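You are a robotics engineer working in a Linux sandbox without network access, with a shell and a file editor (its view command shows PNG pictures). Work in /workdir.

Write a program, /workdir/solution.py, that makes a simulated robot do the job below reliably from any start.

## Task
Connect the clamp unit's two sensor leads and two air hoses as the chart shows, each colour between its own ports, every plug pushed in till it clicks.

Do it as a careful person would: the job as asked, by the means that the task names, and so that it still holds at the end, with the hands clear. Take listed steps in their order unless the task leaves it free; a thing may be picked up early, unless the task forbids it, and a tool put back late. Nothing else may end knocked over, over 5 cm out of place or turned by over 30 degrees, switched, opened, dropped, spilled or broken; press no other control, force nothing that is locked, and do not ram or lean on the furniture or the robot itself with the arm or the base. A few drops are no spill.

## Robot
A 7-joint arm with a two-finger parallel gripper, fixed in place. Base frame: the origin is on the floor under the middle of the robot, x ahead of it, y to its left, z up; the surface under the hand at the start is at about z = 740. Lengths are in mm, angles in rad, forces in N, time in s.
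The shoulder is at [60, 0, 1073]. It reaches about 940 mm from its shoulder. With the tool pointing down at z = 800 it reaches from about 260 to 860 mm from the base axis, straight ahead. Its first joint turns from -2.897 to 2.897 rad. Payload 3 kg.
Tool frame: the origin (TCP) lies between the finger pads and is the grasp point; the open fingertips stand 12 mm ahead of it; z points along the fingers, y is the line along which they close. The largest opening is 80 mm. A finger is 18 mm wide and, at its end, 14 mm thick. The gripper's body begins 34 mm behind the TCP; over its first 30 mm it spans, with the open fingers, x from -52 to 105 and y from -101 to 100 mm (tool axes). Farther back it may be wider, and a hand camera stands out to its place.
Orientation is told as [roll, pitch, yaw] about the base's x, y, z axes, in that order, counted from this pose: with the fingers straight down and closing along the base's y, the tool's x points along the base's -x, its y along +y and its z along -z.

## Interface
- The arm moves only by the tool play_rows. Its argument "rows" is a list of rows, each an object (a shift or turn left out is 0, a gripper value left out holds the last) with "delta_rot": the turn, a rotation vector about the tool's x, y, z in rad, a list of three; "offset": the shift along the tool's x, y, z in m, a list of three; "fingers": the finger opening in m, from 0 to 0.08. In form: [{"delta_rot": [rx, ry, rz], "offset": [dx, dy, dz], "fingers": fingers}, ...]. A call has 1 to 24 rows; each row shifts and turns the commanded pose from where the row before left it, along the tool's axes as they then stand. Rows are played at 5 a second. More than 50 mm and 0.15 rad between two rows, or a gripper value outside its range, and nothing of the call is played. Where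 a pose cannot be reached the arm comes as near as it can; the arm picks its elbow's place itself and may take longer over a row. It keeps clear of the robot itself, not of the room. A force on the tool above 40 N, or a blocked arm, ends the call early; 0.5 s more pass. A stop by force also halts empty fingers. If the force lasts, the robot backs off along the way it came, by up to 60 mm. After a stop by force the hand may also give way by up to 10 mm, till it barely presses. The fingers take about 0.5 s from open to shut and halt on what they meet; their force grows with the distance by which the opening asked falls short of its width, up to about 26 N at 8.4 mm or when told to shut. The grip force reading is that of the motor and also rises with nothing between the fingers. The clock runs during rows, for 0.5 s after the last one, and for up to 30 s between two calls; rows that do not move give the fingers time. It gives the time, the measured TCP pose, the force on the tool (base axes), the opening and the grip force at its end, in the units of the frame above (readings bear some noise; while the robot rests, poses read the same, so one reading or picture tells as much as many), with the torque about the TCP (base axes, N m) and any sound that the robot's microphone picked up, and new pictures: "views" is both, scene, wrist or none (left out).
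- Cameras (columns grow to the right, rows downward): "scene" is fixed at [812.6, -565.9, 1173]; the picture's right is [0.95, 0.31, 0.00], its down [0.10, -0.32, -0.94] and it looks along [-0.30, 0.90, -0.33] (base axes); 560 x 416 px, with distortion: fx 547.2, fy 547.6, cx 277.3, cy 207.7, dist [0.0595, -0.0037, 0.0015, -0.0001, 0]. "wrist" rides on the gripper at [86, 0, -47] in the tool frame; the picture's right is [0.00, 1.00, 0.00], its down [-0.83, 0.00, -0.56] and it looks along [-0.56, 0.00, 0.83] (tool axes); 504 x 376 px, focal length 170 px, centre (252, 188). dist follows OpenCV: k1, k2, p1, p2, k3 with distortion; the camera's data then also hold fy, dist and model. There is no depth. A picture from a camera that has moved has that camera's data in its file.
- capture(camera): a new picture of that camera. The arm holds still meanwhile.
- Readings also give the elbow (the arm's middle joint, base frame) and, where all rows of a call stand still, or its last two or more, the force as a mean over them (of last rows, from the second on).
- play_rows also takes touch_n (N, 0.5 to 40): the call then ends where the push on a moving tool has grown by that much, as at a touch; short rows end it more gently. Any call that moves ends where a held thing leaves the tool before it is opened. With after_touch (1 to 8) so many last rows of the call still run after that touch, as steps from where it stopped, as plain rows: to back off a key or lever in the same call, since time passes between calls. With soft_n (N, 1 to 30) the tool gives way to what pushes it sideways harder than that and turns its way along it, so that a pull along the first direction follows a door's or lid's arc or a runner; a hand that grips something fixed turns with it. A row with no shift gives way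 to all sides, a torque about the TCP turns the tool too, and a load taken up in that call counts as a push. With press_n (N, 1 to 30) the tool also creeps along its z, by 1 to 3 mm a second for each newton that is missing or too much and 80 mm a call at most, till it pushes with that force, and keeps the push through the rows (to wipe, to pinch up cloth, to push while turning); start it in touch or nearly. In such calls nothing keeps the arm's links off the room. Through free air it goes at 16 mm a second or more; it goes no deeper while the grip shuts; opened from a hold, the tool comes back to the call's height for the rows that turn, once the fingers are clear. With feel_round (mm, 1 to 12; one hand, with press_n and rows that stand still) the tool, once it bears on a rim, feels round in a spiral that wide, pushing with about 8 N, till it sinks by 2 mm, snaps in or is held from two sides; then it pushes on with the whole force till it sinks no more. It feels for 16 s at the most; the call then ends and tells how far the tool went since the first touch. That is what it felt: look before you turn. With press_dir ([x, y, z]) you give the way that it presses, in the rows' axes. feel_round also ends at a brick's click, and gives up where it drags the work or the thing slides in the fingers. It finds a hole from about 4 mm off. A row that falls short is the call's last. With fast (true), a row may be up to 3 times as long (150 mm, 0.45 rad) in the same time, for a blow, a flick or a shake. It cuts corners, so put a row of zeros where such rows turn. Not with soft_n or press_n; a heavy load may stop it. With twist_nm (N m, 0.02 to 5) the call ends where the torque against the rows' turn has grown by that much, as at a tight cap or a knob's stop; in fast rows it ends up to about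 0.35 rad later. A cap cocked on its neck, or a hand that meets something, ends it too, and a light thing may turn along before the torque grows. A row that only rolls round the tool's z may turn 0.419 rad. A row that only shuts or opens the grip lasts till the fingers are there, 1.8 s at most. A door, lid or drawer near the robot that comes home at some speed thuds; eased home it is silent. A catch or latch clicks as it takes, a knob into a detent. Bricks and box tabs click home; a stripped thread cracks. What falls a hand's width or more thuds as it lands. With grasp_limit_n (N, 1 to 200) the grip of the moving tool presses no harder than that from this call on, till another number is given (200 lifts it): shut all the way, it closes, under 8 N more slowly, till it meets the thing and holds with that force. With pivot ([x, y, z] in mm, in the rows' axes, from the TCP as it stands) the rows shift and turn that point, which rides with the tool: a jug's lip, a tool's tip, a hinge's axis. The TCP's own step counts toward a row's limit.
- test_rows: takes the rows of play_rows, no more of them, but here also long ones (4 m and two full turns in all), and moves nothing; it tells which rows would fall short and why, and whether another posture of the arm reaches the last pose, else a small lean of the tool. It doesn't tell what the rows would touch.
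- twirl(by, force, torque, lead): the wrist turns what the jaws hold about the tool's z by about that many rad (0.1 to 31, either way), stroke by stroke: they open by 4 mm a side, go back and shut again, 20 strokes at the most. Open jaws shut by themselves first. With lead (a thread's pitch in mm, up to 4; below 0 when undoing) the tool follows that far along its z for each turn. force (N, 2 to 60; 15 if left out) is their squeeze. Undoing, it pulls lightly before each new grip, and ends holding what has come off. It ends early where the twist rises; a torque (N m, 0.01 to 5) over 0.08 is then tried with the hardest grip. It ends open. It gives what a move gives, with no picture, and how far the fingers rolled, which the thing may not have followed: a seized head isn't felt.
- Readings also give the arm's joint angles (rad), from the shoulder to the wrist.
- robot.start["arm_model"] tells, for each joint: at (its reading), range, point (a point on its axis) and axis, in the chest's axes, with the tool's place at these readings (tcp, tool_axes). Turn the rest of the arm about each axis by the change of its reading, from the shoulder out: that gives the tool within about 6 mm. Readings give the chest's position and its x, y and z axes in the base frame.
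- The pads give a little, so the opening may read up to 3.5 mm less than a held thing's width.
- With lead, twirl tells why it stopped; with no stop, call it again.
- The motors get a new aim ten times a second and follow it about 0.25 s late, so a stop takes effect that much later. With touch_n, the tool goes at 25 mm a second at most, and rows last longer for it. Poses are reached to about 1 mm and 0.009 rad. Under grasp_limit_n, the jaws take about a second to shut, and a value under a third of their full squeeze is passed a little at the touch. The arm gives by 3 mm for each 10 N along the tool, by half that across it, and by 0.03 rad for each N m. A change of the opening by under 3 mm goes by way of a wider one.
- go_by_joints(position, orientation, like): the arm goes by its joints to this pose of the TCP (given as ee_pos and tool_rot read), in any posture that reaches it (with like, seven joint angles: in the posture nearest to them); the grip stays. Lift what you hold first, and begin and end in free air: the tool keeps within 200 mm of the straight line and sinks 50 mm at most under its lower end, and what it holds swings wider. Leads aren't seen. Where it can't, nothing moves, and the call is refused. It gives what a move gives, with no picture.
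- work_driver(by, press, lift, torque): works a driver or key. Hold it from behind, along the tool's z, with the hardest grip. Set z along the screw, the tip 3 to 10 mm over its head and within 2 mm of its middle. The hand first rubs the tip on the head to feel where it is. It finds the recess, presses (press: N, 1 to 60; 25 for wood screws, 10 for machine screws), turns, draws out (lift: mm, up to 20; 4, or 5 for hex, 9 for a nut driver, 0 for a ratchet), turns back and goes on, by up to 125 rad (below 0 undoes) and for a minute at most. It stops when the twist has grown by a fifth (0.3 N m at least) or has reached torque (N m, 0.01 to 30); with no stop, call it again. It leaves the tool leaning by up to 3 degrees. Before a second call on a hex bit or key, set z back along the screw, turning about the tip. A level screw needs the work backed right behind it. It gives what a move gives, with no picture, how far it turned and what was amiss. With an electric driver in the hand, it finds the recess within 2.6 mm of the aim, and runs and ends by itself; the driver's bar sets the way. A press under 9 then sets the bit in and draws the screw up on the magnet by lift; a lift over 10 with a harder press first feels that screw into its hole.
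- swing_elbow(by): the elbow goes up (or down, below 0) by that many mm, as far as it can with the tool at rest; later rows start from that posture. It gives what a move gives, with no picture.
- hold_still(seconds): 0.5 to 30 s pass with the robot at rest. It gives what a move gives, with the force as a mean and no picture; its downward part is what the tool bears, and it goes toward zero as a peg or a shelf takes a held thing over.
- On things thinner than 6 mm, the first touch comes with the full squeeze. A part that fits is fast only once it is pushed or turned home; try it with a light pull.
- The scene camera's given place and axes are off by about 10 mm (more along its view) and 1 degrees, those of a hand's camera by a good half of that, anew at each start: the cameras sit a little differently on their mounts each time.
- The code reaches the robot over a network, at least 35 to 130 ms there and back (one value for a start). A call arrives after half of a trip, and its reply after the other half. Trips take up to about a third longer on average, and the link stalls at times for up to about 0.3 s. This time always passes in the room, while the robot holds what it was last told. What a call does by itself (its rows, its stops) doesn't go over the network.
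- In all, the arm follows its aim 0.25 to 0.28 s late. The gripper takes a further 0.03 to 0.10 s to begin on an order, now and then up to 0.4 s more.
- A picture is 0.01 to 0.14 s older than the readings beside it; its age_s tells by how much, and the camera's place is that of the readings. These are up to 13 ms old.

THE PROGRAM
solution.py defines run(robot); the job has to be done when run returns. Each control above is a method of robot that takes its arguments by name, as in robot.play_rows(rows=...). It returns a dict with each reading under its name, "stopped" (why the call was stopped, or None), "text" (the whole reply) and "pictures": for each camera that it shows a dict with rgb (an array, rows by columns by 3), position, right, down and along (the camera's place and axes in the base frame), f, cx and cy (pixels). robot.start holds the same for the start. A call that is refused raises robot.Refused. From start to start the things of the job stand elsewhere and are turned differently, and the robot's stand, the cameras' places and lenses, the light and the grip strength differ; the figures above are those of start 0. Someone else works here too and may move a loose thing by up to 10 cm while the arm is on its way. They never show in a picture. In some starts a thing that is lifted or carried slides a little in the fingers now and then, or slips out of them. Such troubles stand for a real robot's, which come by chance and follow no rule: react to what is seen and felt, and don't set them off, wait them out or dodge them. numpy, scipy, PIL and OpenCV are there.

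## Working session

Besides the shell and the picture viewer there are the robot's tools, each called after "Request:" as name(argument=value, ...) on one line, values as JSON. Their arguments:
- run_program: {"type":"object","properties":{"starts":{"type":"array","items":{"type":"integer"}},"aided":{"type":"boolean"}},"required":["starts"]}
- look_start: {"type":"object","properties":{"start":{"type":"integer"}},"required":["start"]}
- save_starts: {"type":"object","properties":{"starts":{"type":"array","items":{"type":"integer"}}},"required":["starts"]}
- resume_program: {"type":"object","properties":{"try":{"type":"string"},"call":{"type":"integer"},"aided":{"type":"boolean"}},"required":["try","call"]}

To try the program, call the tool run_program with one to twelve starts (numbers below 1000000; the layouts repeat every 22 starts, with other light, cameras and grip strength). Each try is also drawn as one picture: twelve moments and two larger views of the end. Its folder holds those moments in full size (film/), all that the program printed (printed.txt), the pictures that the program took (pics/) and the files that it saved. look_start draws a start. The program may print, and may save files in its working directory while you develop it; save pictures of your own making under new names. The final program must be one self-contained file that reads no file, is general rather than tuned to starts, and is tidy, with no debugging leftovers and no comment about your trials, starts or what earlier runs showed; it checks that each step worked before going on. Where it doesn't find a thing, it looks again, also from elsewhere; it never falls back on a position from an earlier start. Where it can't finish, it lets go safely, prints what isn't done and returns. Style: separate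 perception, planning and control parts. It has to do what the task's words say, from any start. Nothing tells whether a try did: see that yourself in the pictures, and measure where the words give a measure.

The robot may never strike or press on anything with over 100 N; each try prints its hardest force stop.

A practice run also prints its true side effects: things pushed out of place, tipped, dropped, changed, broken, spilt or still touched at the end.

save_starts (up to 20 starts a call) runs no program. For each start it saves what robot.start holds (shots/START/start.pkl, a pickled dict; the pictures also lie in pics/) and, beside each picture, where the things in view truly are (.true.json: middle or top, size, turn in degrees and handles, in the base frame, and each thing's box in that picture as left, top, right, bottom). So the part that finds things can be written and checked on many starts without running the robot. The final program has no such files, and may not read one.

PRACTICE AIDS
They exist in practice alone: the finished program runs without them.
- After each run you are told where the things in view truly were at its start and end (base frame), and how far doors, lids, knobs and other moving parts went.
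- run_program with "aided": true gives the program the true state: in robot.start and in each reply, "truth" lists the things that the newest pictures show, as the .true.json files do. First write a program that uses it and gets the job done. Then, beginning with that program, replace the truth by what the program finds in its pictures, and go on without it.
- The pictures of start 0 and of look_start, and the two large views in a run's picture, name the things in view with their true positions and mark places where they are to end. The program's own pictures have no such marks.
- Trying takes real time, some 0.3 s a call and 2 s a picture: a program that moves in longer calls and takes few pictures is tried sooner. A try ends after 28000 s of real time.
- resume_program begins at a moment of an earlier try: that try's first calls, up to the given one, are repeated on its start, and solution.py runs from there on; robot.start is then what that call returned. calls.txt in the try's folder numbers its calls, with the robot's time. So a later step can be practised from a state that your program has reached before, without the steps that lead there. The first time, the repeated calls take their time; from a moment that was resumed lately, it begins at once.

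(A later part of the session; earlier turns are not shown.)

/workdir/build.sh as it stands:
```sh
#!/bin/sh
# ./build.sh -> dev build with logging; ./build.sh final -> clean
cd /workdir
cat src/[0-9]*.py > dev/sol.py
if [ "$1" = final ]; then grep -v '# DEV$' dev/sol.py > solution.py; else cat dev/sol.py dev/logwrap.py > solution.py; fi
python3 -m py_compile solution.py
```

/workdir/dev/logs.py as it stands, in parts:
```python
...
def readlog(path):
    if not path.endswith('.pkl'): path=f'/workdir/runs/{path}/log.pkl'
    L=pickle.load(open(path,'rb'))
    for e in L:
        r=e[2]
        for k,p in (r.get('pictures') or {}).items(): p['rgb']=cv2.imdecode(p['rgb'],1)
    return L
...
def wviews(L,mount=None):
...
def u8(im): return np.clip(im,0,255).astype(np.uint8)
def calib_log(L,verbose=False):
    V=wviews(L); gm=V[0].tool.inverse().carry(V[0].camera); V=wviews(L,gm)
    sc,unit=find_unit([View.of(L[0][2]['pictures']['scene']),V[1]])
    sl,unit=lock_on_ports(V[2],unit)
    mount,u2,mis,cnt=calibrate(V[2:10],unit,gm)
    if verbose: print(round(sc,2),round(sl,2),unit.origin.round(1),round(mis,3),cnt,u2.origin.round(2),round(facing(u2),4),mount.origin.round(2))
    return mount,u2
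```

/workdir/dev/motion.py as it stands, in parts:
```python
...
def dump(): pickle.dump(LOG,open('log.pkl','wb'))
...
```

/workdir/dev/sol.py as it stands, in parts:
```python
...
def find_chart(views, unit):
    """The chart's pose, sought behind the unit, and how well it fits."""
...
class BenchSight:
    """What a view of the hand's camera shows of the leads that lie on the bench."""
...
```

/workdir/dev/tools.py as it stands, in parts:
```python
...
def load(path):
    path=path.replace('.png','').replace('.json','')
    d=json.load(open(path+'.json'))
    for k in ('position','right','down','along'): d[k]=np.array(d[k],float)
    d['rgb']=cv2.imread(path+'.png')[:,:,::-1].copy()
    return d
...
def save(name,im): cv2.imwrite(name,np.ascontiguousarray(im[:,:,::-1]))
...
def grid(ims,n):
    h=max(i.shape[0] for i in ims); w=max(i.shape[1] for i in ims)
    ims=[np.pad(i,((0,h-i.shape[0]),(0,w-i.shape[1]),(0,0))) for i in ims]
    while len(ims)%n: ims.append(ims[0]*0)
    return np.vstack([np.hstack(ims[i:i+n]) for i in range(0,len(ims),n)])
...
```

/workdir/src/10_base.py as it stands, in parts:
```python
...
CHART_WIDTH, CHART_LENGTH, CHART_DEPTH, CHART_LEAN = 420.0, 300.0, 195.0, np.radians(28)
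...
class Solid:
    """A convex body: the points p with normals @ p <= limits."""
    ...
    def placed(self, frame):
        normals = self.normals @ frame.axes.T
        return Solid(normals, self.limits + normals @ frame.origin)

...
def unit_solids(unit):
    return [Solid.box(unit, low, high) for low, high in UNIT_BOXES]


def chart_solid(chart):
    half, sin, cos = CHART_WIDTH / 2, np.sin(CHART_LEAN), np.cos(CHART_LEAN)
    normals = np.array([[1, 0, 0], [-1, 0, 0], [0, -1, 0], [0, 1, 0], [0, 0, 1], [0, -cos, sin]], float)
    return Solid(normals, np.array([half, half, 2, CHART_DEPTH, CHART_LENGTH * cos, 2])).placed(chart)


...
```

```bash
cd /workdir && cat src/30_unit.py src/40_chart.py
```

```text
# -------------------------------------------------------------------------- the clamp unit

UNIT_PAINT = (                          # places that are teal, dark, blue and light
    [(x, y, 19) for x in (0, 34) for y in (4, 22, 34)],
    [(x, y, 28) for x in (70, 93, 123, 153, 178) for y in (6, 28)] + [(227, 30, 44)],
    [(200, 6, 28), (227, 6, 28), (252, 6, 28), (200, 25, 28), (252, 25, 28), (227, 0, 0)],
    [(x, -35, -52) for x in (20, 90, 160, 230, 300)] + [(315, 20, 20)])
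RING_RADII = {False: (5.4, 9.0), True: (4.6, 8.4)}      # white and brass
RING_REACH = 10.5


def paint_maps(view):
    """How teal, dark, blue and light each pixel is, from 0 to 1."""
    smooth = cv2.GaussianBlur(view.rgb, (0, 0), 0.8)
    red, green, blue = cv2.split(smooth)
    value = smooth.max(2) + 8
    level = value / np.percentile(value, 80)
    teal = (ramp((green - red) / value, 0.25, 0.45) * ramp((blue - red) / value, 0.08, 0.22)
            * ramp((green - blue) / value, 0.0, 0.08))
    bluish = ramp((blue - red) / value, 0.1, 0.25) * ramp((blue - green) / value, 0.02, 0.12)
    plain = (1 - teal) * (1 - bluish)
    return teal, ramp(level, 0.5, 0.35) * plain, bluish, ramp(level, 0.5, 0.7) * plain


def place_points(places, height, points):
    """Points of a standing thing at each of many places (x, y, yaw): places by points by 3."""
    x, y, z = np.asarray(points, float).T
    cos, sin = np.cos(places[:, 2:]), np.sin(places[:, 2:])
    return np.stack([places[:, :1] + x * sin + y * cos, places[:, 1:2] - x * cos + y * sin,
                     np.broadcast_to(height + z, (len(places), len(x)))], -1)


def paint_score(painted, paint, places, height):
    """How well the views' colours agree with a painted thing at each place; 1 is full."""
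    total = np.zeros(len(places))
    for view, maps in painted:
        shares = []
        for points, image in zip(paint, maps):
            pixels = view.project(place_points(places, height, points))
            inside = view.shows(pixels)
            column, row = np.moveaxis(np.where(inside[..., None], pixels + 0.5, 0).astype(int), -1, 0)
            shares.append((image[row, column] * inside).mean(1))
        teal, dark, blue, light = shares
        total += (teal * dark + dark * blue + teal * blue) / 3 * (0.5 + 0.5 * light)
    return total / len(painted)


def best_place(painted, paint, height, around, spans):
    """Searches ever finer grids (reach, step, turn, turn's step) for a painted thing."""
    score = 0.0
    for reach, step, turn, turn_step in spans:
        shifts = np.arange(-reach, reach + step / 2, step)
        places = around + lattice(shifts, shifts, np.arange(-turn, turn + turn_step / 2, turn_step))
        scores = paint_score(painted, paint, places, height)
        score = scores.max()
        around = places[scores > 0.98 * score - 1e-9].mean(0) if step < 5 else places[scores.argmax()]
    return score, around


def find_unit(views):
    """The unit's rough pose by its colours, and how well it fits; the teal sensors lead to it."""
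    height = BENCH_HEIGHT + PORT_HEIGHT
    painted = [(view, paint_maps(view)) for view in views]
    best = (0.0, None)
    for view, maps in painted:
        _, _, stats, middles = cv2.connectedComponentsWithStats((maps[0] > 0.5).astype(np.uint8))
        for area, middle in zip(stats[1:, cv2.CC_STAT_AREA], middles[1:]):
            seed = view.on_plane(middle, UP * (height + 13))
            if area < 8 or view.rays(middle)[2] > -0.1 or np.linalg.norm(seed[:2]) > 1200:
                continue
            score, place = best_place(painted, UNIT_PAINT, height, np.r_[seed[:2], yaw_of(seed)],
                                      [(50, 10, 1.6, 0.07), (10, 2, 0.07, 0.0175)])
            if score > best[0]:
                best = (score, standing([place[0], place[1], height], place[2]))
    return best


def ring_response(view, frame, across, upward, step, brass):
    """How much each place of a frame's x-z plane looks like the middle of a port's ring."""
    reach = np.ceil(RING_REACH / step) * step
    grid = plane_grid(frame, (across[0] - reach, across[1] + reach),
                      (upward[0] - reach, upward[1] + reach), step)
    patch = view.sample(view.rgb, grid, cv2.INTER_CUBIC)
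    signal = patch[..., 0] - patch[..., 2] if brass else patch[..., 0].copy()
    steps = np.arange(-reach, reach + step / 2, step)
    radius = np.hypot(*np.meshgrid(steps, steps))
    inner, outer = RING_RADII[brass]
    ring = cv2.GaussianBlur(((radius > inner) & (radius < outer)).astype(np.float32), (0, 0), 0.5 / step)
    response = cv2.matchTemplate(signal, ring, cv2.TM_CCOEFF_NORMED,
                                 mask=(radius < RING_REACH).astype(np.float32))
    return np.where(np.abs(response) <= 1.0, response, 0.0).astype(np.float32)


def lock_on_ports(view, unit):
    """Moves a rough pose of the unit so that its row of ports falls on the rings in the view.

    The height is left free, as it takes up the error of a camera not yet calibrated.
    """
    across, upward = (-60.0, 405.0), (-36.0, 36.0)
    shifts = np.arange(-30.0, 31.0, 2.5)
    places = np.r_[unit.origin[:2], facing(unit)] + lattice(shifts, shifts, np.arange(-0.1, 0.101, 0.0125))
    heights = unit.origin[2] + np.arange(-15.0, 16.0, 3.0)
    total = np.zeros((len(heights), len(places)))
    for brass in (False, True):
        response = ring_response(view, unit, across, upward, 1.0, brass)
        response = cv2.GaussianBlur(cv2.dilate(response, np.ones((3, 3))), (0, 0), 0.7)
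        ports = [(x, 0, 0) for name, x in PORTS.items() if is_air_port(name) == brass]
        for level, height in enumerate(heights):
            pixels = view.project(place_points(places, height, ports))
            local = unit.to_local(view.on_plane(pixels, unit.origin, unit.axes[:, 1]))
            total[level] += ndimage.map_coordinates(
                response, [local[..., 2] - upward[0], local[..., 0] - across[0]], order=1).sum(1)
    level, best = np.unravel_index(total.argmax(), total.shape)
    return total.max() / len(PORTS), standing([*places[best, :2], heights[level]], places[best, 2])


def find_rings(view, unit, reach, least=0.85):
    """The pixel of each port whose ring shows whole within some mm of where it is expected."""
    step = 0.3
    reach = round(reach / step) * step
    found = {}
    for name, x in PORTS.items():
        if not view.shows(view.project(unit.to_world([x, 0, 0])), 14):
            continue
        response = ring_response(view, unit, (x - reach, x + reach), (-reach, reach), step, is_air_port(name))
        row, column = np.unravel_index(response.argmax(), response.shape)
        inside = 0 < row < response.shape[0] - 1 and 0 < column < response.shape[1] - 1
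        if inside and response[row, column] > least:
            across = column + peak_offset(*response[row, column - 1:column + 2])
            upward = row + peak_offset(*response[row - 1:row + 2, column])
            found[name] = view.project(unit.to_world([x - reach + across * step, 0, upward * step - reach]))
    return found


def calibrate(views, unit, given_mount):
    """Fits the hand camera's true mount and the unit's pose to the rings seen from many poses.

    Returns the mount, the unit, the misfit in pixels and how many views took part.
    """
    def unpack(x):
        return given_mount.nudged(x[:6]), standing(unit.origin + x[6:9], facing(unit) + x[9])

    def misfits(x, sightings):
        mount, pose = unpack(x)
        return np.concatenate([(view.mounted(mount).project(pose.to_world(ports)) - pixels).ravel()
                               for view, ports, pixels in sightings])

    spread = np.array([6, 6, 6, 0.012, 0.012, 0.012, 30, 30, 10, 0.1])
    x = np.zeros(10)
    for reach, least in ((11.0, 0.8), (6.0, 0.8), (2.5, 0.85)):
        mount, pose = unpack(x)
        sightings = []
        for view in views:
            rings = find_rings(view.mounted(mount), pose, reach, least)
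            if rings:
                sightings.append((view, [(PORTS[name], 0, 0) for name in rings], np.array(list(rings.values()))))
        if not sightings:
            return given_mount, unit, np.inf, 0
        x = least_squares(lambda y: np.r_[misfits(y, sightings), 0.3 * y / spread], x,
                          x_scale=spread, loss="soft_l1", f_scale=0.4).x
    return (*unpack(x), float(np.sqrt(np.mean(misfits(x, sightings) ** 2))), len(sightings))


# ------------------------------------------------------------------------- the wiring chart

def on_board(points):
    """From (across, up the board) to the chart's axes."""
    across, up = np.moveaxis(np.asarray(points, float), -1, 0)
    return np.stack([across, up * np.sin(CHART_LEAN), up * np.cos(CHART_LEAN)], -1)


CHART_PAINT = tuple(on_board(lattice(across, up)) for across, up in (
    ((-172, -156, -140, -124), (199, 212, 226)),
    ((-103, -77, -48, -19, 8), (173, 187, 226)),
    ((24, 51, 78), (173, 187, 226)),
    ((-183, -148, -113, 16, 87, 135), (178, 200, 220))))
CHART_DOTS = {name: 0.955 * x - 165.0 for name, x in PORTS.items()}
CHART_LINES = np.arange(146.0, 162.0, 3.0)      # under the drawn blocks, where the lines run


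def colour_maps(rgb, white):
    """For each lead's colour, how much of it each pixel has, from 0 to 1."""
    hue, saturation, value = cv2.split(cv2.cvtColor((rgb / white).astype(np.float32), cv2.COLOR_RGB2HSV))
    saturation = saturation * ramp(value, 0.08, 0.22)
    return {colour: (ramp(np.abs((hue - own + 180) % 360 - 180), 30, 18)
                     * ramp(saturation, 0.5 * edge, 1.5 * edge)).astype(np.float32)
            for colour, (own, edge) in LEAD_COLOURS.items()}


def find_chart(views, unit):
    """The chart's pose, sought behind the unit, and how well it fits."""
    bench = unit.origin[2] - PORT_HEIGHT
    painted = [(view, paint_maps(view)) for view in views]
    around = np.r_[unit.to_world([UNIT_MIDDLE, 170, 0])[:2], facing(unit)]
    score, place = best_place(painted, CHART_PAINT, bench, around,
                              [(260, 10, 0.6, 0.075), (14, 2, 0.08, 0.02), (3, 1, 0.02, 0.005)])
    return score, standing([place[0], place[1], bench], place[2])


def read_chart(view, chart):
    """Each colour's two ports, by the lines under the drawn ports; None if they make no sense."""
    paper = view.sample(view.rgb, chart.to_world(on_board(lattice(np.arange(-190, 190, 4), CHART_LINES)))[None])
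    maps = colour_maps(view.rgb, np.maximum(np.percentile(paper[0], 70, axis=0), 1.0))
    wiring = {colour: [] for colour in LEAD_COLOURS}
    for name, dot in CHART_DOTS.items():
        strip = on_board(lattice(CHART_LINES, dot + np.arange(-8.0, 9.0))[:, ::-1])
        strip = chart.to_world(strip).reshape(len(CHART_LINES), -1, 3)
        shares = {colour: np.median(view.sample(image, strip).max(1)) for colour, image in maps.items()}
        colour = max(shares, key=shares.get)
        if shares[colour] > 0.3:
            wiring[colour].append(name)
    if all(len(ports) == 2 and is_air_port(ports[0]) == is_air_port(ports[1]) for ports in wiring.values()):
        return wiring
    return None
```

```bash
cd /workdir && cat src/50_leads.py src/70_arm.py src/90_job.py dev/logwrap.py
```

```text
# ------------------------------------------------------------------------- leads and plugs

def prism(start, end, section, end_section=None):
    end_section = section if end_section is None else end_section
    return np.r_[np.c_[np.full(len(section), start), section], np.c_[np.full(len(end_section), end), end_section]]


CIRCLE = np.array([[np.cos(a), np.sin(a)] for a in np.linspace(0, 2 * np.pi, 10, endpoint=False)])
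SLEEVE = prism(SLEEVE_END, NUT_START, PLUG_SECTION)
NUT = prism(NUT_START, NUT_FRONT, PLUG_SECTION)
BOOT = prism(BOOT_END, SLEEVE_END, 3.0 * CIRCLE, 4.2 * CIRCLE)
TAIL = prism(BOOT_END - 14, BOOT_END, CABLE_RADIUS * CIRCLE)
WHOLE_PLUG = np.r_[SLEEVE, NUT, BOOT]


def depth_inside(view, corners, pixels):
    """How many pixels inside the outline of a convex body each pixel lies."""
    flat = view.project(corners)
    hull = flat[cv2.convexHull(flat.astype(np.float32), returnPoints=False)[:, 0]]
    sides = np.roll(hull, -1, 0) - hull
    inward = sides[:, ::-1] * [-1, 1] / np.maximum(np.linalg.norm(sides, axis=1, keepdims=True), 1e-9)
    return (pixels @ inward.T - (inward * hull).sum(1)).min(1)


def coloured_share(view, plug, pixels):
    """How much of each pixel a plug at this pose would fill with its colour."""
    def cover(part):
        return ramp(depth_inside(view, plug.to_world(part), pixels), -0.9, 0.9)

    share = np.maximum(np.maximum(cover(SLEEVE), cover(BOOT)), cover(TAIL))
    if plug.to_local(view.camera.origin)[0] > NUT_START:
        share = share * (1 - cover(NUT))
    return share


def pixels_around(view, corners, margin):
    """The pixels within so many mm of a convex body's outline."""
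    margin = 1 + margin * view.focal[0] / max(view.camera.to_local(corners.mean(0))[2], 20.0)
    flat = view.project(corners)
    size = np.array(view.rgb.shape[1::-1])
    low, high = np.clip([flat.min(0) - margin, flat.max(0) + margin + 1], 0, size).astype(int)
    pixels = lattice(np.arange(low[0], high[0]), np.arange(low[1], high[1]))
    return pixels[depth_inside(view, corners, pixels) > -margin]


def values_at(image, pixels):
    return image[pixels[:, 1].astype(int), pixels[:, 0].astype(int)]


def overlap(seen, model):
    return float(np.minimum(seen, model).sum() / max(np.maximum(seen, model).sum(), 1.0))


def fit_outline(patches, guess, spread):
    """Moves a plug so that its outline fits the coloured pixels of (view, pixels, shares) patches.

    The spread tells how far it may be off along and about its own axes. Returns the pose and
    the worst overlap in a patch.
    """
    spread = np.asarray(spread, float)
    free = spread > 0

    def pose(x):
        step = np.zeros(6)
        step[free] = x * spread[free]
        return guess.nudged(step)

    def misfits(x):
        plug = pose(x)
        return np.concatenate([2 * (coloured_share(view, plug, pixels) - seen) for view, pixels, seen in patches] + [x])

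    plug = pose(least_squares(lambda x: misfits(x - 1), np.ones(free.sum()), diff_step=0.01, loss="soft_l1",
                              max_nfev=25, xtol=1e-3, ftol=1e-4).x - 1)
    return plug, min(overlap(seen, coloured_share(view, plug, pixels)) for view, pixels, seen in patches)


class BenchSight:
    """What a view of the hand's camera shows of the leads that lie on the bench."""

    def __init__(self, view, unit, obstacles):
        self.view, self.unit = view, unit
        self.bench = unit.origin[2] - PORT_HEIGHT
        self.obstacles = obstacles
        self.hand = [Solid.box(view.tool, *box) for box in hand_boxes(view.opening)[:5]]
        height, width = view.rgb.shape[:2]
        probes = lattice(np.arange(4, width, 8), np.arange(4, height, 8))
        front = self.open_bench(probes) & (np.abs(unit.to_local(self.on_bench(probes))[:, 1] + 90) < 120)
        white = np.median(values_at(view.rgb, probes[front] if front.sum() > 30 else probes), axis=0)
        self.raw_maps = colour_maps(view.rgb, np.maximum(white, 1.0))
        self.maps = {}
        for colour, image in self.raw_maps.items():
            rows, columns = np.nonzero(image)
            self.maps[colour] = image.copy()
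            self.maps[colour][rows, columns] *= self.open_bench(np.c_[columns, rows])

    def on_bench(self, pixels, height=0.0):
        return self.view.on_plane(pixels, UP * (self.bench + height))

    def open_bench(self, pixels):
        """Which pixels show the bench round the unit, with nothing in the way."""
        rays = self.view.rays(pixels)
        x, y, _ = self.unit.to_local(self.on_bench(pixels)).T
        clear = (rays[:, 2] < -0.1) & (np.abs(x - UNIT_MIDDLE) < 750) & (y > -480) & (y < 230)
        for solid in self.obstacles + self.hand:
            clear &= ~solid.blocks(self.view.camera.origin, rays, 1.5)
        return clear

    def patch(self, colour, corners, margin):
        pixels = pixels_around(self.view, corners, margin)
        pixels = pixels[self.open_bench(pixels)]
        return self.view, pixels, values_at(self.maps[colour], pixels)

    def share(self, colour, points):
        return self.view.sample(self.maps[colour], np.reshape(points, (1, -1, 3)))[0].reshape(np.shape(points)[:-1])

    def plugs(self, colour):
        """The loose plugs of a colour, the surest first."""
        solid = cv2.resize(self.maps[colour], None, fx=2, fy=2) > 0.5
        radius = cv2.distanceTransform(solid.astype(np.uint8), cv2.DIST_L2, 5) / 2
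        rows, columns = np.nonzero((radius > 1.4) & (radius >= cv2.dilate(radius, np.ones((5, 5)))))
        seeds = self.on_bench(np.c_[columns, rows] / 2 - 0.25, PLUG_RADIUS)
        sizes = radius[rows, columns] * self.view.camera.to_local(seeds)[:, 2] / self.view.focal[0]
        tried, found = [], []
        for i in np.argsort(-sizes):
            if sizes[i] < 4.3 or len(tried) >= 8:
                break
            if all(np.linalg.norm(seeds[i] - other) > 13 for other in tried):
                tried.append(seeds[i])
                quality, plug = self.plug_at(colour, seeds[i])
                if quality > 0.6:
                    found.append((quality, plug))
        plugs = []
        for _, plug in sorted(found, key=lambda item: -item[0]):
            if all(np.linalg.norm(plug.origin - other.origin) > 13 for other in plugs):
                plugs.append(plug)
        return plugs[:2]

    def plug_at(self, colour, seed):
        """The best fitting plug whose sleeve has its middle near the seed, and its overlap."""
        view, pixels, seen = self.patch(colour, seed + 26 * np.c_[CIRCLE, np.zeros(len(CIRCLE))], 2)
        if len(pixels) < 30:
            return 0.0, None
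        middle = (SLEEVE_END + NUT_START) / 2
        guesses = [lying(seed - middle * heading(yaw), yaw) for yaw in np.linspace(0, 2 * np.pi, 24, endpoint=False)]
        guesses.sort(key=lambda guess: -overlap(seen, coloured_share(view, guess, pixels)))
        other_way = next(guess for guess in guesses if guess.axes[:, 0] @ guesses[0].axes[:, 0] < 0.5)
        best = (0.0, None)
        for guess in (guesses[0], other_way):
            patch = self.patch(colour, guess.to_world(np.r_[WHOLE_PLUG, TAIL * [0.8, 1, 1]]), 4)
            if len(patch[1]) > 20:
                plug, quality = fit_outline([patch], guess, (5, 5, 0, 0, 0, 0.4))
                if quality > best[0]:
                    best = (quality, plug)
        return best

    def cable(self, colour, plug, length=CABLE_LENGTH):
        """Follows a cable from its plug: points 5 mm apart, and how many of them others cover."""
        step, turns = 5.0, np.linspace(-0.5, 0.5, 15)
        point = plug.to_world([BOOT_END, 0, 0])
        yaw = yaw_of(-plug.axes[:, 0])
        points, covered, lost = [], 0, 0
        while len(points) * step < length and lost < 5:
            point[2] = self.bench + max(CABLE_RADIUS, PLUG_RADIUS - 0.6 * len(points))
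            bends = yaw + turns[:, None] * [1.0, 1.4, 1.7]
            arcs = point + step * np.cumsum(np.stack([np.cos(bends), np.sin(bends), 0 * bends], -1), axis=1)
            best = np.argmax(self.share(colour, arcs) @ [0.45, 0.35, 0.2] - 0.25 * np.abs(turns))
            offsets = np.arange(-3.0, 3.1, 0.5)
            across = arcs[best, 0] + offsets[:, None] * heading(bends[best, 0] + np.pi / 2)
            shares = self.share(colour, across)
            if shares.max() > 0.25:
                ahead, lost = shares @ across / shares.sum(), 0
            else:
                ahead, lost = arcs[best, 0], lost + 1
            mine = self.share(colour, ahead[None])[0]
            covered += any(self.share(other, ahead[None])[0] > max(mine, 0.3) for other in LEAD_COLOURS)
            yaw = yaw_of(ahead - point)
            point = ahead
            points.append(point.copy())
        return np.array(points[:len(points) - lost]).reshape(-1, 3), covered

    def clutter(self, plugs, spare=None):
        """Points of all that lies on the bench, apart from one of the given plugs."""
        rows, columns = np.nonzero(np.maximum.reduce(list(self.maps.values())) > 0.5)
        pixels = np.c_[columns, rows].astype(float)
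        outlines = []
        for plug in plugs:
            pixels = pixels[depth_inside(self.view, plug.to_world(WHOLE_PLUG), pixels) < -2.0]
            if plug is not spare:
                outlines.append(plug.to_world(lattice(np.arange(BOOT_END, 29, 3), (-7, 0, 7), (0,))))
        return np.concatenate([self.on_bench(pixels, CABLE_RADIUS + 1)] + outlines)


def locate_plug(sights, colour, guess):
    """A lying plug's pose from two close sights, its height and tilt included, and the overlap."""
    quality = 0.0
    for spread in ((5, 5, 4, 0, 0.1, 0.3), (3, 3, 3, 0, 0.1, 0.2)):
        patches = [sight.patch(colour, guess.to_world(WHOLE_PLUG), 4) for sight in sights]
        patches = [patch for patch in patches if len(patch[1]) > 20]
        if not patches:
            return guess, 0.0
        guess, quality = fit_outline(patches, guess, spread)
    return guess, quality


# ======================================================================================
# Control
# ======================================================================================

class Arm:
    """Moves the tool between poses in the base frame and keeps the newest readings."""
    ROW_LIMIT = 24

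    def __init__(self, robot):
        self.robot = robot
        self.reply = robot.start
        self.aim = self.pose
        self.given_mount = self.pose.inverse().carry(View.of(robot.start["pictures"]["wrist"]).camera)
        self.mount = self.given_mount

    @property
    def pose(self):
        roll, pitch, yaw = self.reply["tool_rot"]
        return tool_pose(self.reply["ee_pos"], yaw, pitch, roll)

    @property
    def opening(self):
        return float(self.reply["grip_width"])

    def wrist_view(self):
        return View.of(self.reply["pictures"]["wrist"], self.pose, self.opening).mounted(self.mount)

    def rows_to(self, start, goal, step, turn=0.14):
        spin = Rotation.from_matrix(start.axes.T @ goal.axes).as_rotvec()
        shift = goal.origin - start.origin
        count = max(1, int(np.ceil(max(np.linalg.norm(shift) / step, np.linalg.norm(spin) / turn))))
        rows = []
        for i in range(count):
            axes = start.axes @ Rotation.from_rotvec(spin * i / count).as_matrix()
            rows.append({"offset": (shift @ axes / count / 1000).tolist(), "delta_rot": (spin / count).tolist()})
        return rows

    def play(self, rows, goal, views="none", **options):
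        """Plays rows that lead to the goal; tells whether they ran to their end."""
        for first in range(0, len(rows), self.ROW_LIMIT):
            last = first + self.ROW_LIMIT >= len(rows)
            self.reply = self.robot.play_rows(rows=rows[first:first + self.ROW_LIMIT],
                                              views=views if last else "none", **options)
            if self.reply["stopped"]:
                self.aim = self.pose
                return False
        self.aim = goal
        return True

    def move(self, *poses, step=40.0, fingers=None, rest=0, **options):
        rows, start = [], self.aim
        for pose in poses:
            rows += self.rows_to(start, pose, step)
            start = pose
        rows += [{} for _ in range(rest)]
        if fingers is not None:
            rows[0]["fingers"] = fingers / 1000
        return self.play(rows, start, **options)

    def look(self, *poses, **options):
        if not self.move(*poses, rest=2, views="wrist", **options):
            raise Trouble("the arm was stopped: " + str(self.reply["stopped"]))
        return self.wrist_view()


CALIBRATION_POSES = (                   # place in the unit's axes; yaw, pitch and roll in degrees
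    ((70, -75, 45), -40, -10, 0), ((100, -70, 70), 0, -10, 25), ((110, -75, 30), 0, -10, 0),
    ((172, -30, 95), 0, 15, 0), ((240, -75, 30), 0, -10, 0), ((245, -70, 70), 0, -10, -25),
    ((275, -75, 45), 40, -10, 0))


def before_unit(unit, place, yaw=0.0, pitch=0.0, roll=0.0):
    return tool_pose(unit.to_world(place), facing(unit) + np.radians(yaw), *np.radians([pitch, roll]))


def survey_pose(bearing):
    return tool_pose(SHOULDER + 440 * heading(bearing), bearing, -0.1)


def run(robot):
    arm = Arm(robot)
    views = [View.of(robot.start["pictures"]["scene"]), arm.wrist_view()]
    score, unit = find_unit(views)
    bearing = yaw_of(unit.to_world([UNIT_MIDDLE, 0, 0]) - SHOULDER)
    views[1] = arm.look(survey_pose(bearing))
    score, unit = find_unit(views)
    print("coarse", score, unit.origin, facing(unit))
    front = arm.look(before_unit(unit, (UNIT_MIDDLE, -90, 100), pitch=-20))
    score, unit = lock_on_ports(front, unit)
    print("lock", score, unit.origin, facing(unit))
    views = [front] + [arm.look(before_unit(unit, *pose)) for pose in CALIBRATION_POSES]
    arm.mount, unit, misfit, count = calibrate(views, unit, arm.given_mount)
    print("calib", misfit, count, unit.origin, facing(unit), arm.mount.origin)
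    arm.look(before_unit(unit, (UNIT_MIDDLE, -20, 170), pitch=-45))
    for x in (-150, 172, 480):
        arm.look(before_unit(unit, (x, -90, 170), pitch=5))


_run = run
def run(robot):
    import pickle, traceback, sys
    log = []
    def pack(r):
        r = dict(r)
        if r.get("pictures"):
            r["pictures"] = {k: dict(p, rgb=cv2.imencode(".png", np.asarray(p["rgb"]))[1]) for k, p in r["pictures"].items()}
        return r
    class Proxy:
        start = robot.start
        Refused = robot.Refused
        def __getattr__(self, name):
            def call(**kw):
                f = sys._getframe(1); stack = []
                while f is not None and len(stack) < 7:
                    stack.append(f.f_code.co_name); f = f.f_back
                try:
                    r = getattr(robot, name)(**kw)
                except robot.Refused as e:
                    log.append((name, kw, {"refused": str(e)}, stack)); raise
                log.append((name, kw, pack(r), stack))
                return r
            return call
    log.append(("start", {}, pack(robot.start), []))
    globals()["LOG"] = log
    try:
        _run(Proxy())
    finally:
        pickle.dump(log, open("log.pkl", "wb"))
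```

```bash
cd /workdir/dev && cat tools.py logs.py t_leads.py; ls; ls ../runs 2>/dev/null; ls ..
```

```text
import numpy as np, cv2, json, pickle, glob, os
def load(path):
    path=path.replace('.png','').replace('.json','')
    d=json.load(open(path+'.json'))
    for k in ('position','right','down','along'): d[k]=np.array(d[k],float)
    d['rgb']=cv2.imread(path+'.png')[:,:,::-1].copy()
    return d
def Rcam(p): return np.array([p['right'],p['down'],p['along']],float)
def project(p,X):
    X=np.atleast_2d(np.asarray(X,float)); c=(X-p['position'])@Rcam(p).T
    x=c[:,0]/c[:,2]; y=c[:,1]/c[:,2]
    if p.get('dist') is not None:
        k1,k2,p1,p2,k3=p['dist']; r2=x*x+y*y; g=1+k1*r2+k2*r2*r2+k3*r2**3
        x,y=x*g+2*p1*x*y+p2*(r2+2*x*x), y*g+p1*(r2+2*y*y)+2*p2*x*y
    return np.stack([p['cx']+p['f']*x,p['cy']+p.get('fy',p['f'])*y],1)
def ray(p,u,v):
    return np.array([(u-p['cx'])/p['f'],(v-p['cy'])/p.get('fy',p['f']),1.])@Rcam(p)
def onz(p,u,v,z):
    d=ray(p,u,v); return p['position']+d*(z-p['position'][2])/d[2]
def ortho(p,o,ex,ey,w,h,s):
    u,v=np.meshgrid(np.arange(w),np.arange(h))
    X=np.asarray(o,float)+u.reshape(-1,1)*s*np.asarray(ex,float)+v.reshape(-1,1)*s*np.asarray(ey,float)
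    q=project(p,X).astype(np.float32)
    behind=((X-p['position'])@p['along'])<1
    q[behind]=-100
    return cv2.remap(np.ascontiguousarray(p['rgb']),q[:,0].reshape(h,w),q[:,1].reshape(h,w),cv2.INTER_CUBIC)
def save(name,im): cv2.imwrite(name,np.ascontiguousarray(im[:,:,::-1]))
def up(im,k): return cv2.resize(im,None,fx=k,fy=k,interpolation=cv2.INTER_CUBIC)
def grid(ims,n):
    h=max(i.shape[0] for i in ims); w=max(i.shape[1] for i in ims)
    ims=[np.pad(i,((0,h-i.shape[0]),(0,w-i.shape[1]),(0,0))) for i in ims]
    while len(ims)%n: ims.append(ims[0]*0)
    return np.vstack([np.hstack(ims[i:i+n]) for i in range(0,len(ims),n)])
def label(im,t):
    im=np.ascontiguousarray(im).copy(); cv2.putText(im,str(t),(4,18),0,0.6,(255,0,255),2); return im
import sys,os,glob,pickle,cv2,numpy as np
sys.path.insert(0,'/workdir/dev')
import sol
from sol import *
from tools import save,up,grid,label
def readlog(path):
    if not path.endswith('.pkl'): path=f'/workdir/runs/{path}/log.pkl'
    L=pickle.load(open(path,'rb'))
    for e in L:
        r=e[2]
        for k,p in (r.get('pictures') or {}).items(): p['rgb']=cv2.imdecode(p['rgb'],1)
    return L
def pose_of(r):
    roll,pitch,yaw=r['tool_rot']; return tool_pose(r['ee_pos'],yaw,pitch,roll)
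def wviews(L,mount=None):
    out=[]
    for i,e in enumerate(L):
        r=e[2]
        if 'wrist' in (r.get('pictures') or {}) and 'ee_pos' in r:
            v=View.of(r['pictures']['wrist'],pose_of(r),r['grip_width'])
            if mount is not None: v=v.mounted(mount)
            v.__dict__['call']=i; v.__dict__['truth']=r.get('truth'); v.__dict__['stack']=e[3]
            out.append(v)
    return out
def u8(im): return np.clip(im,0,255).astype(np.uint8)
def calib_log(L,verbose=False):
    V=wviews(L); gm=V[0].tool.inverse().carry(V[0].camera); V=wviews(L,gm)
    sc,unit=find_unit([View.of(L[0][2]['pictures']['scene']),V[1]])
    sl,unit=lock_on_ports(V[2],unit)
    mount,u2,mis,cnt=calibrate(V[2:10],unit,gm)
    if verbose: print(round(sc,2),round(sl,2),unit.origin.round(1),round(mis,3),cnt,u2.origin.round(2),round(facing(u2),4),mount.origin.round(2))
    return mount,u2
from logs import *
import time
def true_plugs(T,colour):
    out=[]
    for t in T or []:
        if t['name'].startswith(colour) and 'plug' in t['name']:
            y=np.radians(t['yaw']+90); out.append((np.array(t['centre'])-heading(y)*(2.5 if 'air' in t['name'] else 1),y,t))
    return out
if __name__=='__main__':
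  ims=[]
  for s in (0,3,9,16):
    L=readlog(f'006_start{s}'); mount,unit=calib_log(L); V=wviews(L,mount)
    t0=time.time(); sc,chart=find_chart([V[10],V[1]],unit); print(s,round(sc,2),unit.to_local(chart.origin).round(),round(facing(chart)-facing(unit),3),read_chart(V[10],chart),round(time.time()-t0,1))
    T=L[0][2]['truth']+L[-1][2]['truth']
    for v in (V[11],V[13]):
        t0=time.time(); S=BenchSight(v,unit,unit_solids(unit)+[chart_solid(chart)]); im=up(u8(v.rgb),2)
        for c in LEAD_COLOURS:
            for p in S.plugs(c):
                tp=min(true_plugs(T,c),key=lambda q:np.linalg.norm(q[0]-p.origin))
                pts,cov=S.cable(c,p)
                print('  ',c,((tp[0]-p.origin)@p.axes).round(1),round(np.degrees(wrap(tp[1]-yaw_of(p.axes[:,0]))),1),len(pts)*5,cov,end=';')
                for q in v.project(pts): cv2.circle(im,tuple((q*2+0.5).round().astype(int)),1,(255,0,255),-1)
                cv2.polylines(im,[cv2.convexHull((v.project(p.to_world(WHOLE_PLUG))*2+0.5).round().astype(np.int32))],True,(0,255,255))
        print(round(time.time()-t0,1)); ims.append(im[:520,200:850])
  save('v/a.png',grid(ims[2:],3))
ba0.py
coarse.py
geo.py
geo2.py
logs.py
logwrap.py
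motion.py
runs
shots
sol.py
t_leads.py
tools.py
tri.py
v
002_start1
003_start0
004_start0
005_start0
006_start0
006_start16
006_start3
006_start9
007_start0
__pycache__
build.sh
dev
pics
runs
shots
solution.py
src
start0
v
```

```bash
cd /workdir && ./build.sh && cd dev && cat > t_cache.py <<'E'
from logs import *
import pickle,os
def cached(name):
    f=f'/workdir/dev/cache_{name}.pkl'
    L=readlog(name)
    if os.path.exists(f): mount,unit,chart=pickle.load(open(f,'rb'))
    else:
        mount,unit=calib_log(L); V=wviews(L,mount); sc,chart=find_chart([V[10],V[1]],unit)
        pickle.dump((mount,unit,chart),open(f,'wb'))
    return L,wviews(L,mount),mount,unit,chart
E
cat > t1.py <<'E'
from t_cache import *
ims=[]
for s in (0,3):
    L,V,mount,unit,chart=cached(f'006_start{s}')
    for v in (V[11],V[13]):
        S=BenchSight(v,unit,unit_solids(unit)+[chart_solid(chart)])
        m=np.stack([S.raw_maps['red']+S.raw_maps['yellow'],S.raw_maps['green']+S.raw_maps['yellow'],S.raw_maps['blue']],-1)
        m2=np.stack([S.maps['red']+S.maps['yellow'],S.maps['green']+S.maps['yellow'],S.maps['blue']],-1)
        ims+= [u8(v.rgb),u8(m*255),u8(m2*255)]
save('v/a.png',grid(ims,3))
E
python3 t1.py
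```

```text
(no output)
```

View /workdir/v/a.png

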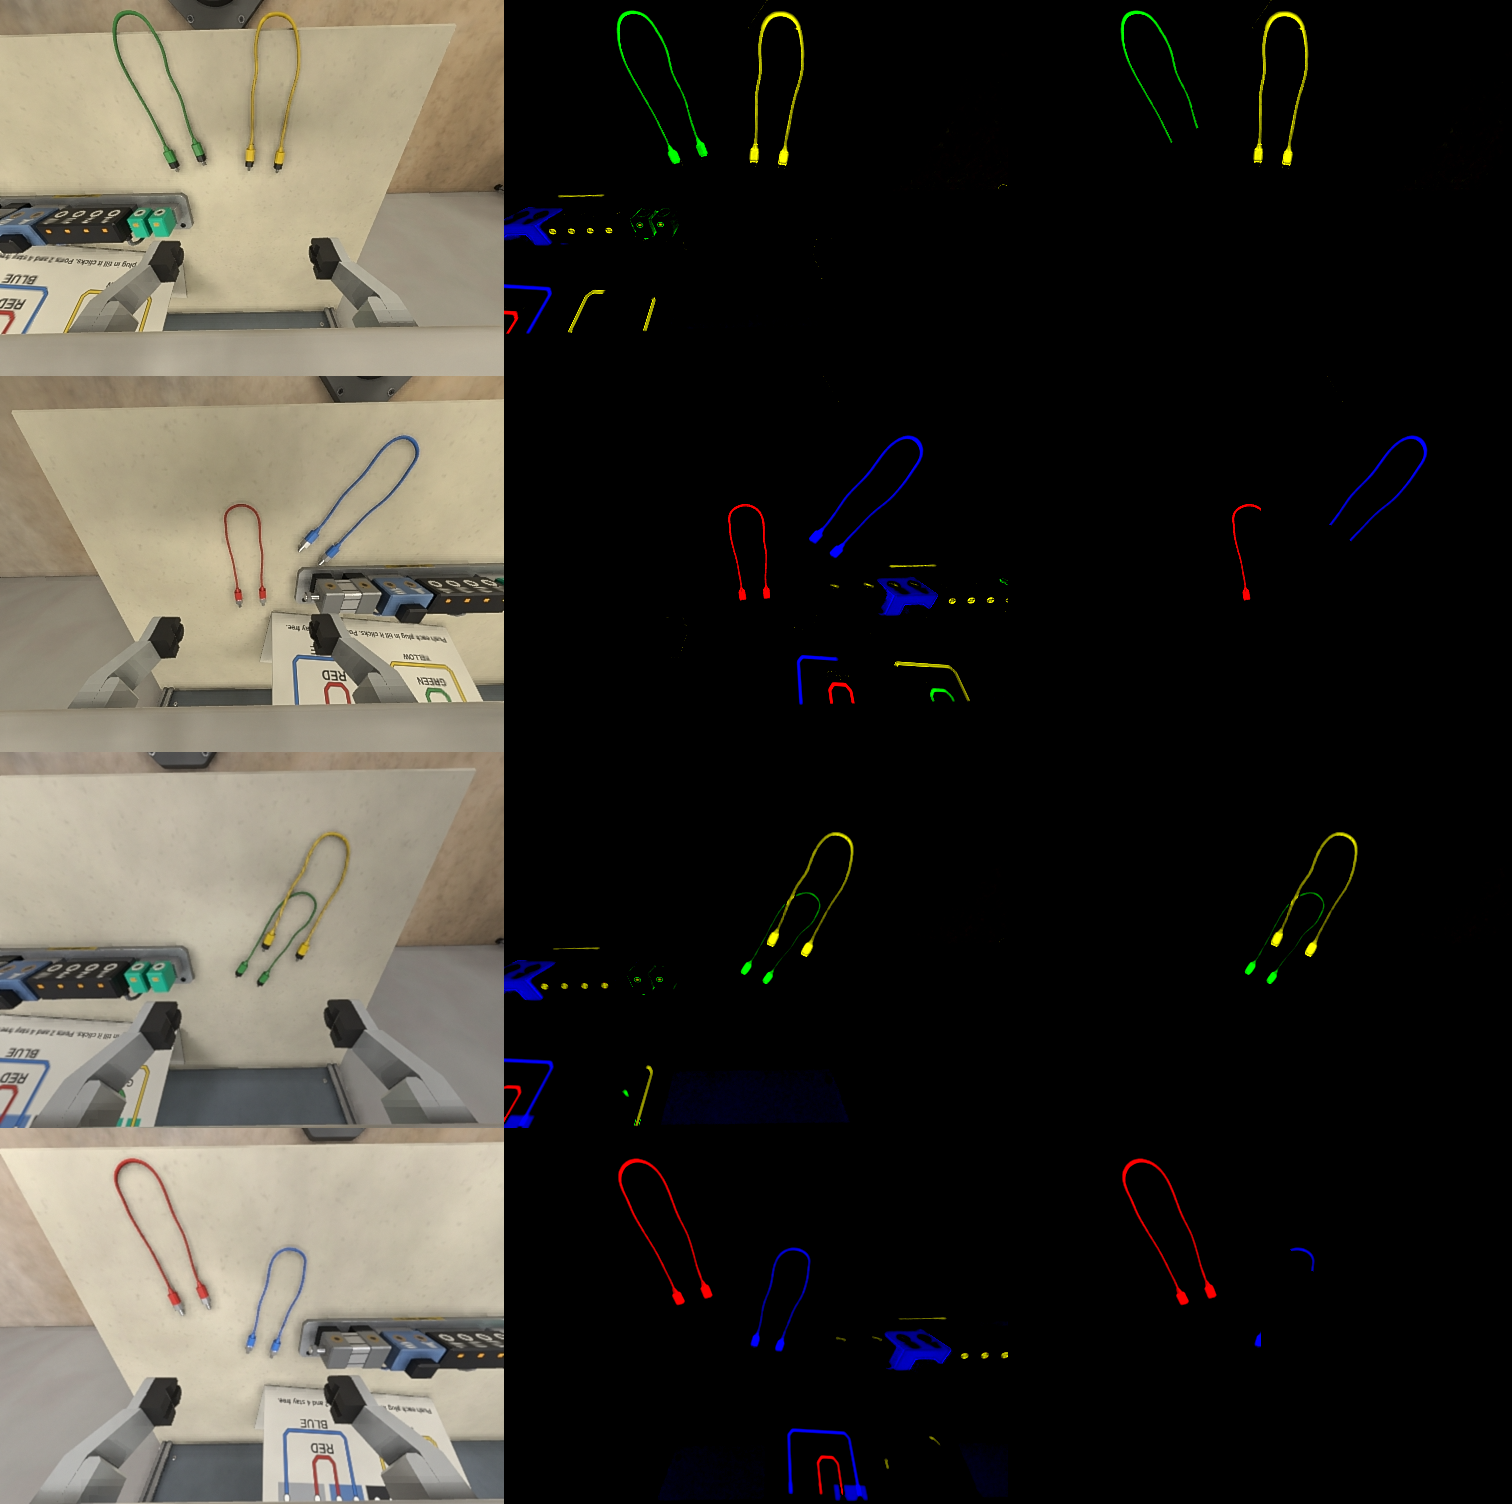

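```bash
cd /workdir && python3 - <<'E'
import re
p='src/10_base.py'; s=open(p).read()
s=s.replace("""    normals = np.array([[1, 0, 0], [-1, 0, 0], [0, -1, 0], [0, 1, 0], [0, 0, 1], [0, -cos, sin]], float)
    return Solid(normals, np.array([half, half, 2, CHART_DEPTH, CHART_LENGTH * cos, 2])).placed(chart)""",
"""    normals = np.r_[np.eye(3), -np.eye(3), [[0, -cos, sin]]]
    return Solid(normals, np.array([half, CHART_DEPTH, CHART_LENGTH * cos, half, 2, 0, 2])).placed(chart)""")
open(p,'w').write(s)
E
./build.sh && cd dev && sed -i 's/^from logs import \*/from t_cache import */; s/L=readlog(f.006_start{s}.); mount,unit=calib_log(L); V=wviews(L,mount)/L,V,mount,unit,chart=cached(f"006_start{s}")/' t_leads.py && sed -i 's/^    t0=time.time(); sc,chart=find_chart.*/    print(s)/' t_leads.py && python3 t_leads.py
```

```text
0
   green [-1.1  0.1 -0. ] 1.8 380 0;   green [-0.3 -0.2 -0. ] 0.1 380 0;   yellow [-1.3  0.5 -0. ] 0.6 380 0;   yellow [-2.1 -0.1 -0. ] -0.6 380 0;1.1
   red [ 1.2  0.7 -0. ] -0.8 380 0;   red [ 0.8  1.3 -0. ] 0.3 380 0;   blue [-0.4  0.4 -0. ] -3.0 375 0;   blue [-0.1  0.8 -0. ] -0.6 380 0;1.0
3
   green [-3.1 -0.1  0.4] -1.6 45 0;   green [-3.8  0.1  0.4] -0.3 5 0;   yellow [-2.9  0.9  0.4] 4.6 380 0;   yellow [-3.1  0.5  0.4] -1.5 380 0;0.8
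   red [0.5 0.3 0.4] 0.4 375 0;   red [-0.3  0.4  0.4] 2.2 375 0;   blue [0.7 0.4 0.4] -1.2 380 0;   blue [0.4 0.7 0.4] 0.2 380 0;0.9
9
   green [-1.7  0.8  0. ] 0.9 380 0;   green [-0.9  1.5  0. ] 2.7 55 0;   yellow [-2.4  0.9  0. ] -0.8 380 0;   yellow [-1.8  0.5  0. ] 0.5 380 0;0.8
   red [0.2 0.1 0. ] 1.7 375 0;   red [0.1 0.1 0. ] 0.4 375 0;   blue [-1.4  0.2  0. ] -0.5 280 0;   blue [-1.9  0.4  0. ] -2.1 50 0;0.8
16
   green [-2.2 -0.1  0.1] 1.4 380 0;   green [-2.3 -0.1  0.1] -0.2 380 0;   yellow [-3.1 -0.5  0.1] 2.0 380 0;   yellow [-3.3 -0.   0.1] -1.6 380 0;1.0
   red [0.3 0.2 0.1] 0.4 380 3;   red [1.  0.8 0.1] -1.3 155 0;   blue [-0.   1.2  0.1] 0.8 380 1;   blue [-0.2  0.1  0.1] 0.2 380 1;0.9
```

View /workdir/v/a.png

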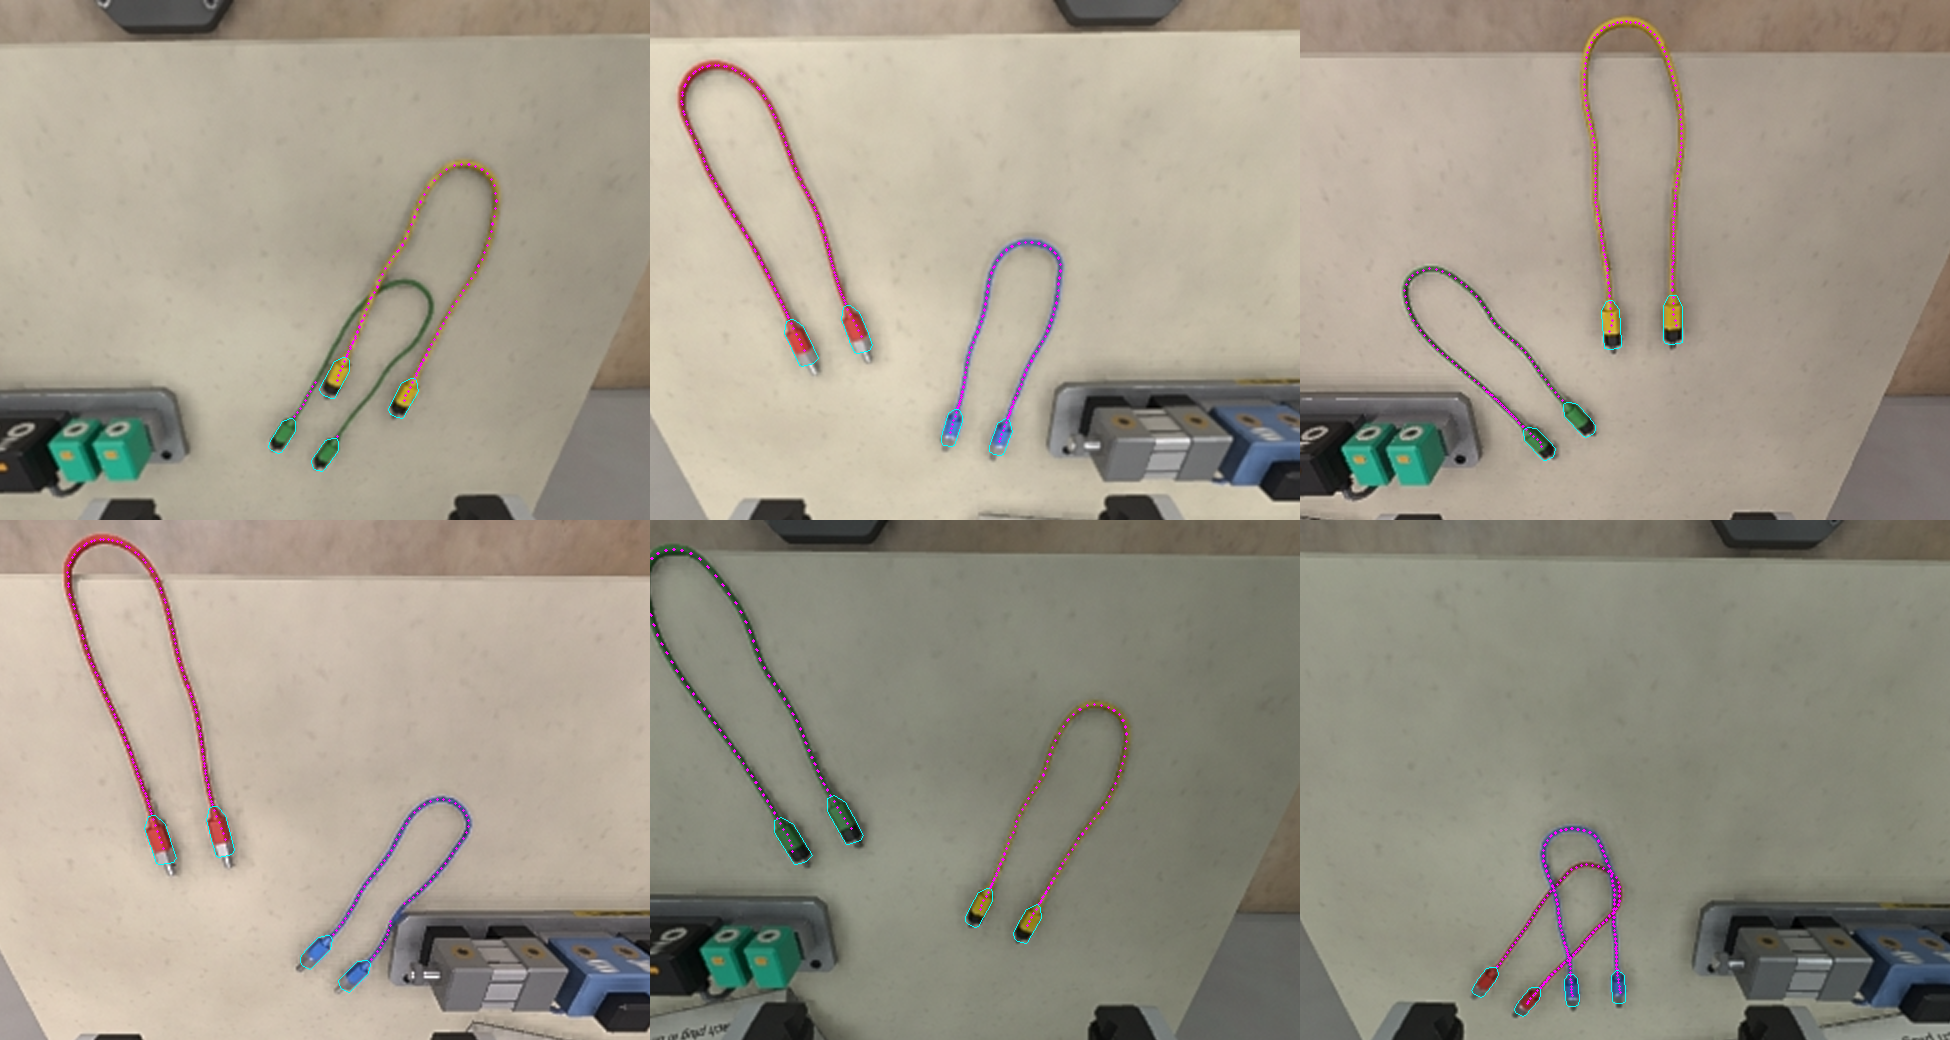

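```bash
cd /workdir/dev && python3 - <<'E'
from logs import *
import json
for s in range(20):
    T={}
    for f in sorted(glob.glob(f'shots/{s}/pics/*.true.json')):
        d=json.load(open(f)); d=d if isinstance(d,list) else d.get('things',d)
        for t in d: T[t['name']]=t
    if s==0:
        for k,t in T.items(): print(k,{a:b for a,b in t.items() if a not in('name','box')})
E
```

```text
yellow sensor lead {'centre': [201.0, 440.0, 743.0], 'corners': [[284.0, 475.0, 747.0], [253.0, 514.0, 747.0], [139.0, 407.0, 742.0], [164.0, 380.0, 742.0]], 'top_z': 747.0}
yellow sensor plug {'centre': [301.0, 489.0, 747.0], 'size': [14.0, 14.0, 48.0], 'yaw': -51.0, 'tilt': 90, 'foot_top_z': [740.0, 754.0]}
green sensor lead {'centre': [316.0, 316.0, 743.0], 'corners': [[291.0, 250.0, 742.0], [383.0, 376.0, 747.0], [341.0, 402.0, 747.0], [263.0, 272.0, 742.0]], 'top_z': 747.0}
green sensor plug {'centre': [395.0, 394.0, 747.0], 'size': [14.0, 14.0, 48.0], 'yaw': -32.0, 'tilt': 90, 'foot_top_z': [740.0, 754.0]}
blue air hose {'centre': [573.0, 127.0, 743.0], 'corners': [[662.0, 118.0, 747.0], [653.0, 167.0, 747.0], [503.0, 133.0, 742.0], [511.0, 94.0, 742.0]], 'top_z': 747.0}
blue air plug {'centre': [685.0, 122.0, 747.0], 'size': [14.0, 14.0, 51.0], 'yaw': -80.0, 'tilt': 90, 'foot_top_z': [740.0, 754.0]}
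red air hose {'centre': [772.0, 54.0, 743.0], 'corners': [[745.0, -10.0, 742.0], [848.0, 102.0, 747.0], [810.0, 135.0, 747.0], [715.0, 15.0, 742.0]], 'top_z': 747.0}
red air plug {'centre': [863.0, 120.0, 747.0], 'size': [14.0, 14.0, 51.0], 'yaw': -42.0, 'tilt': 90, 'foot_top_z': [740.0, 754.0]}
```

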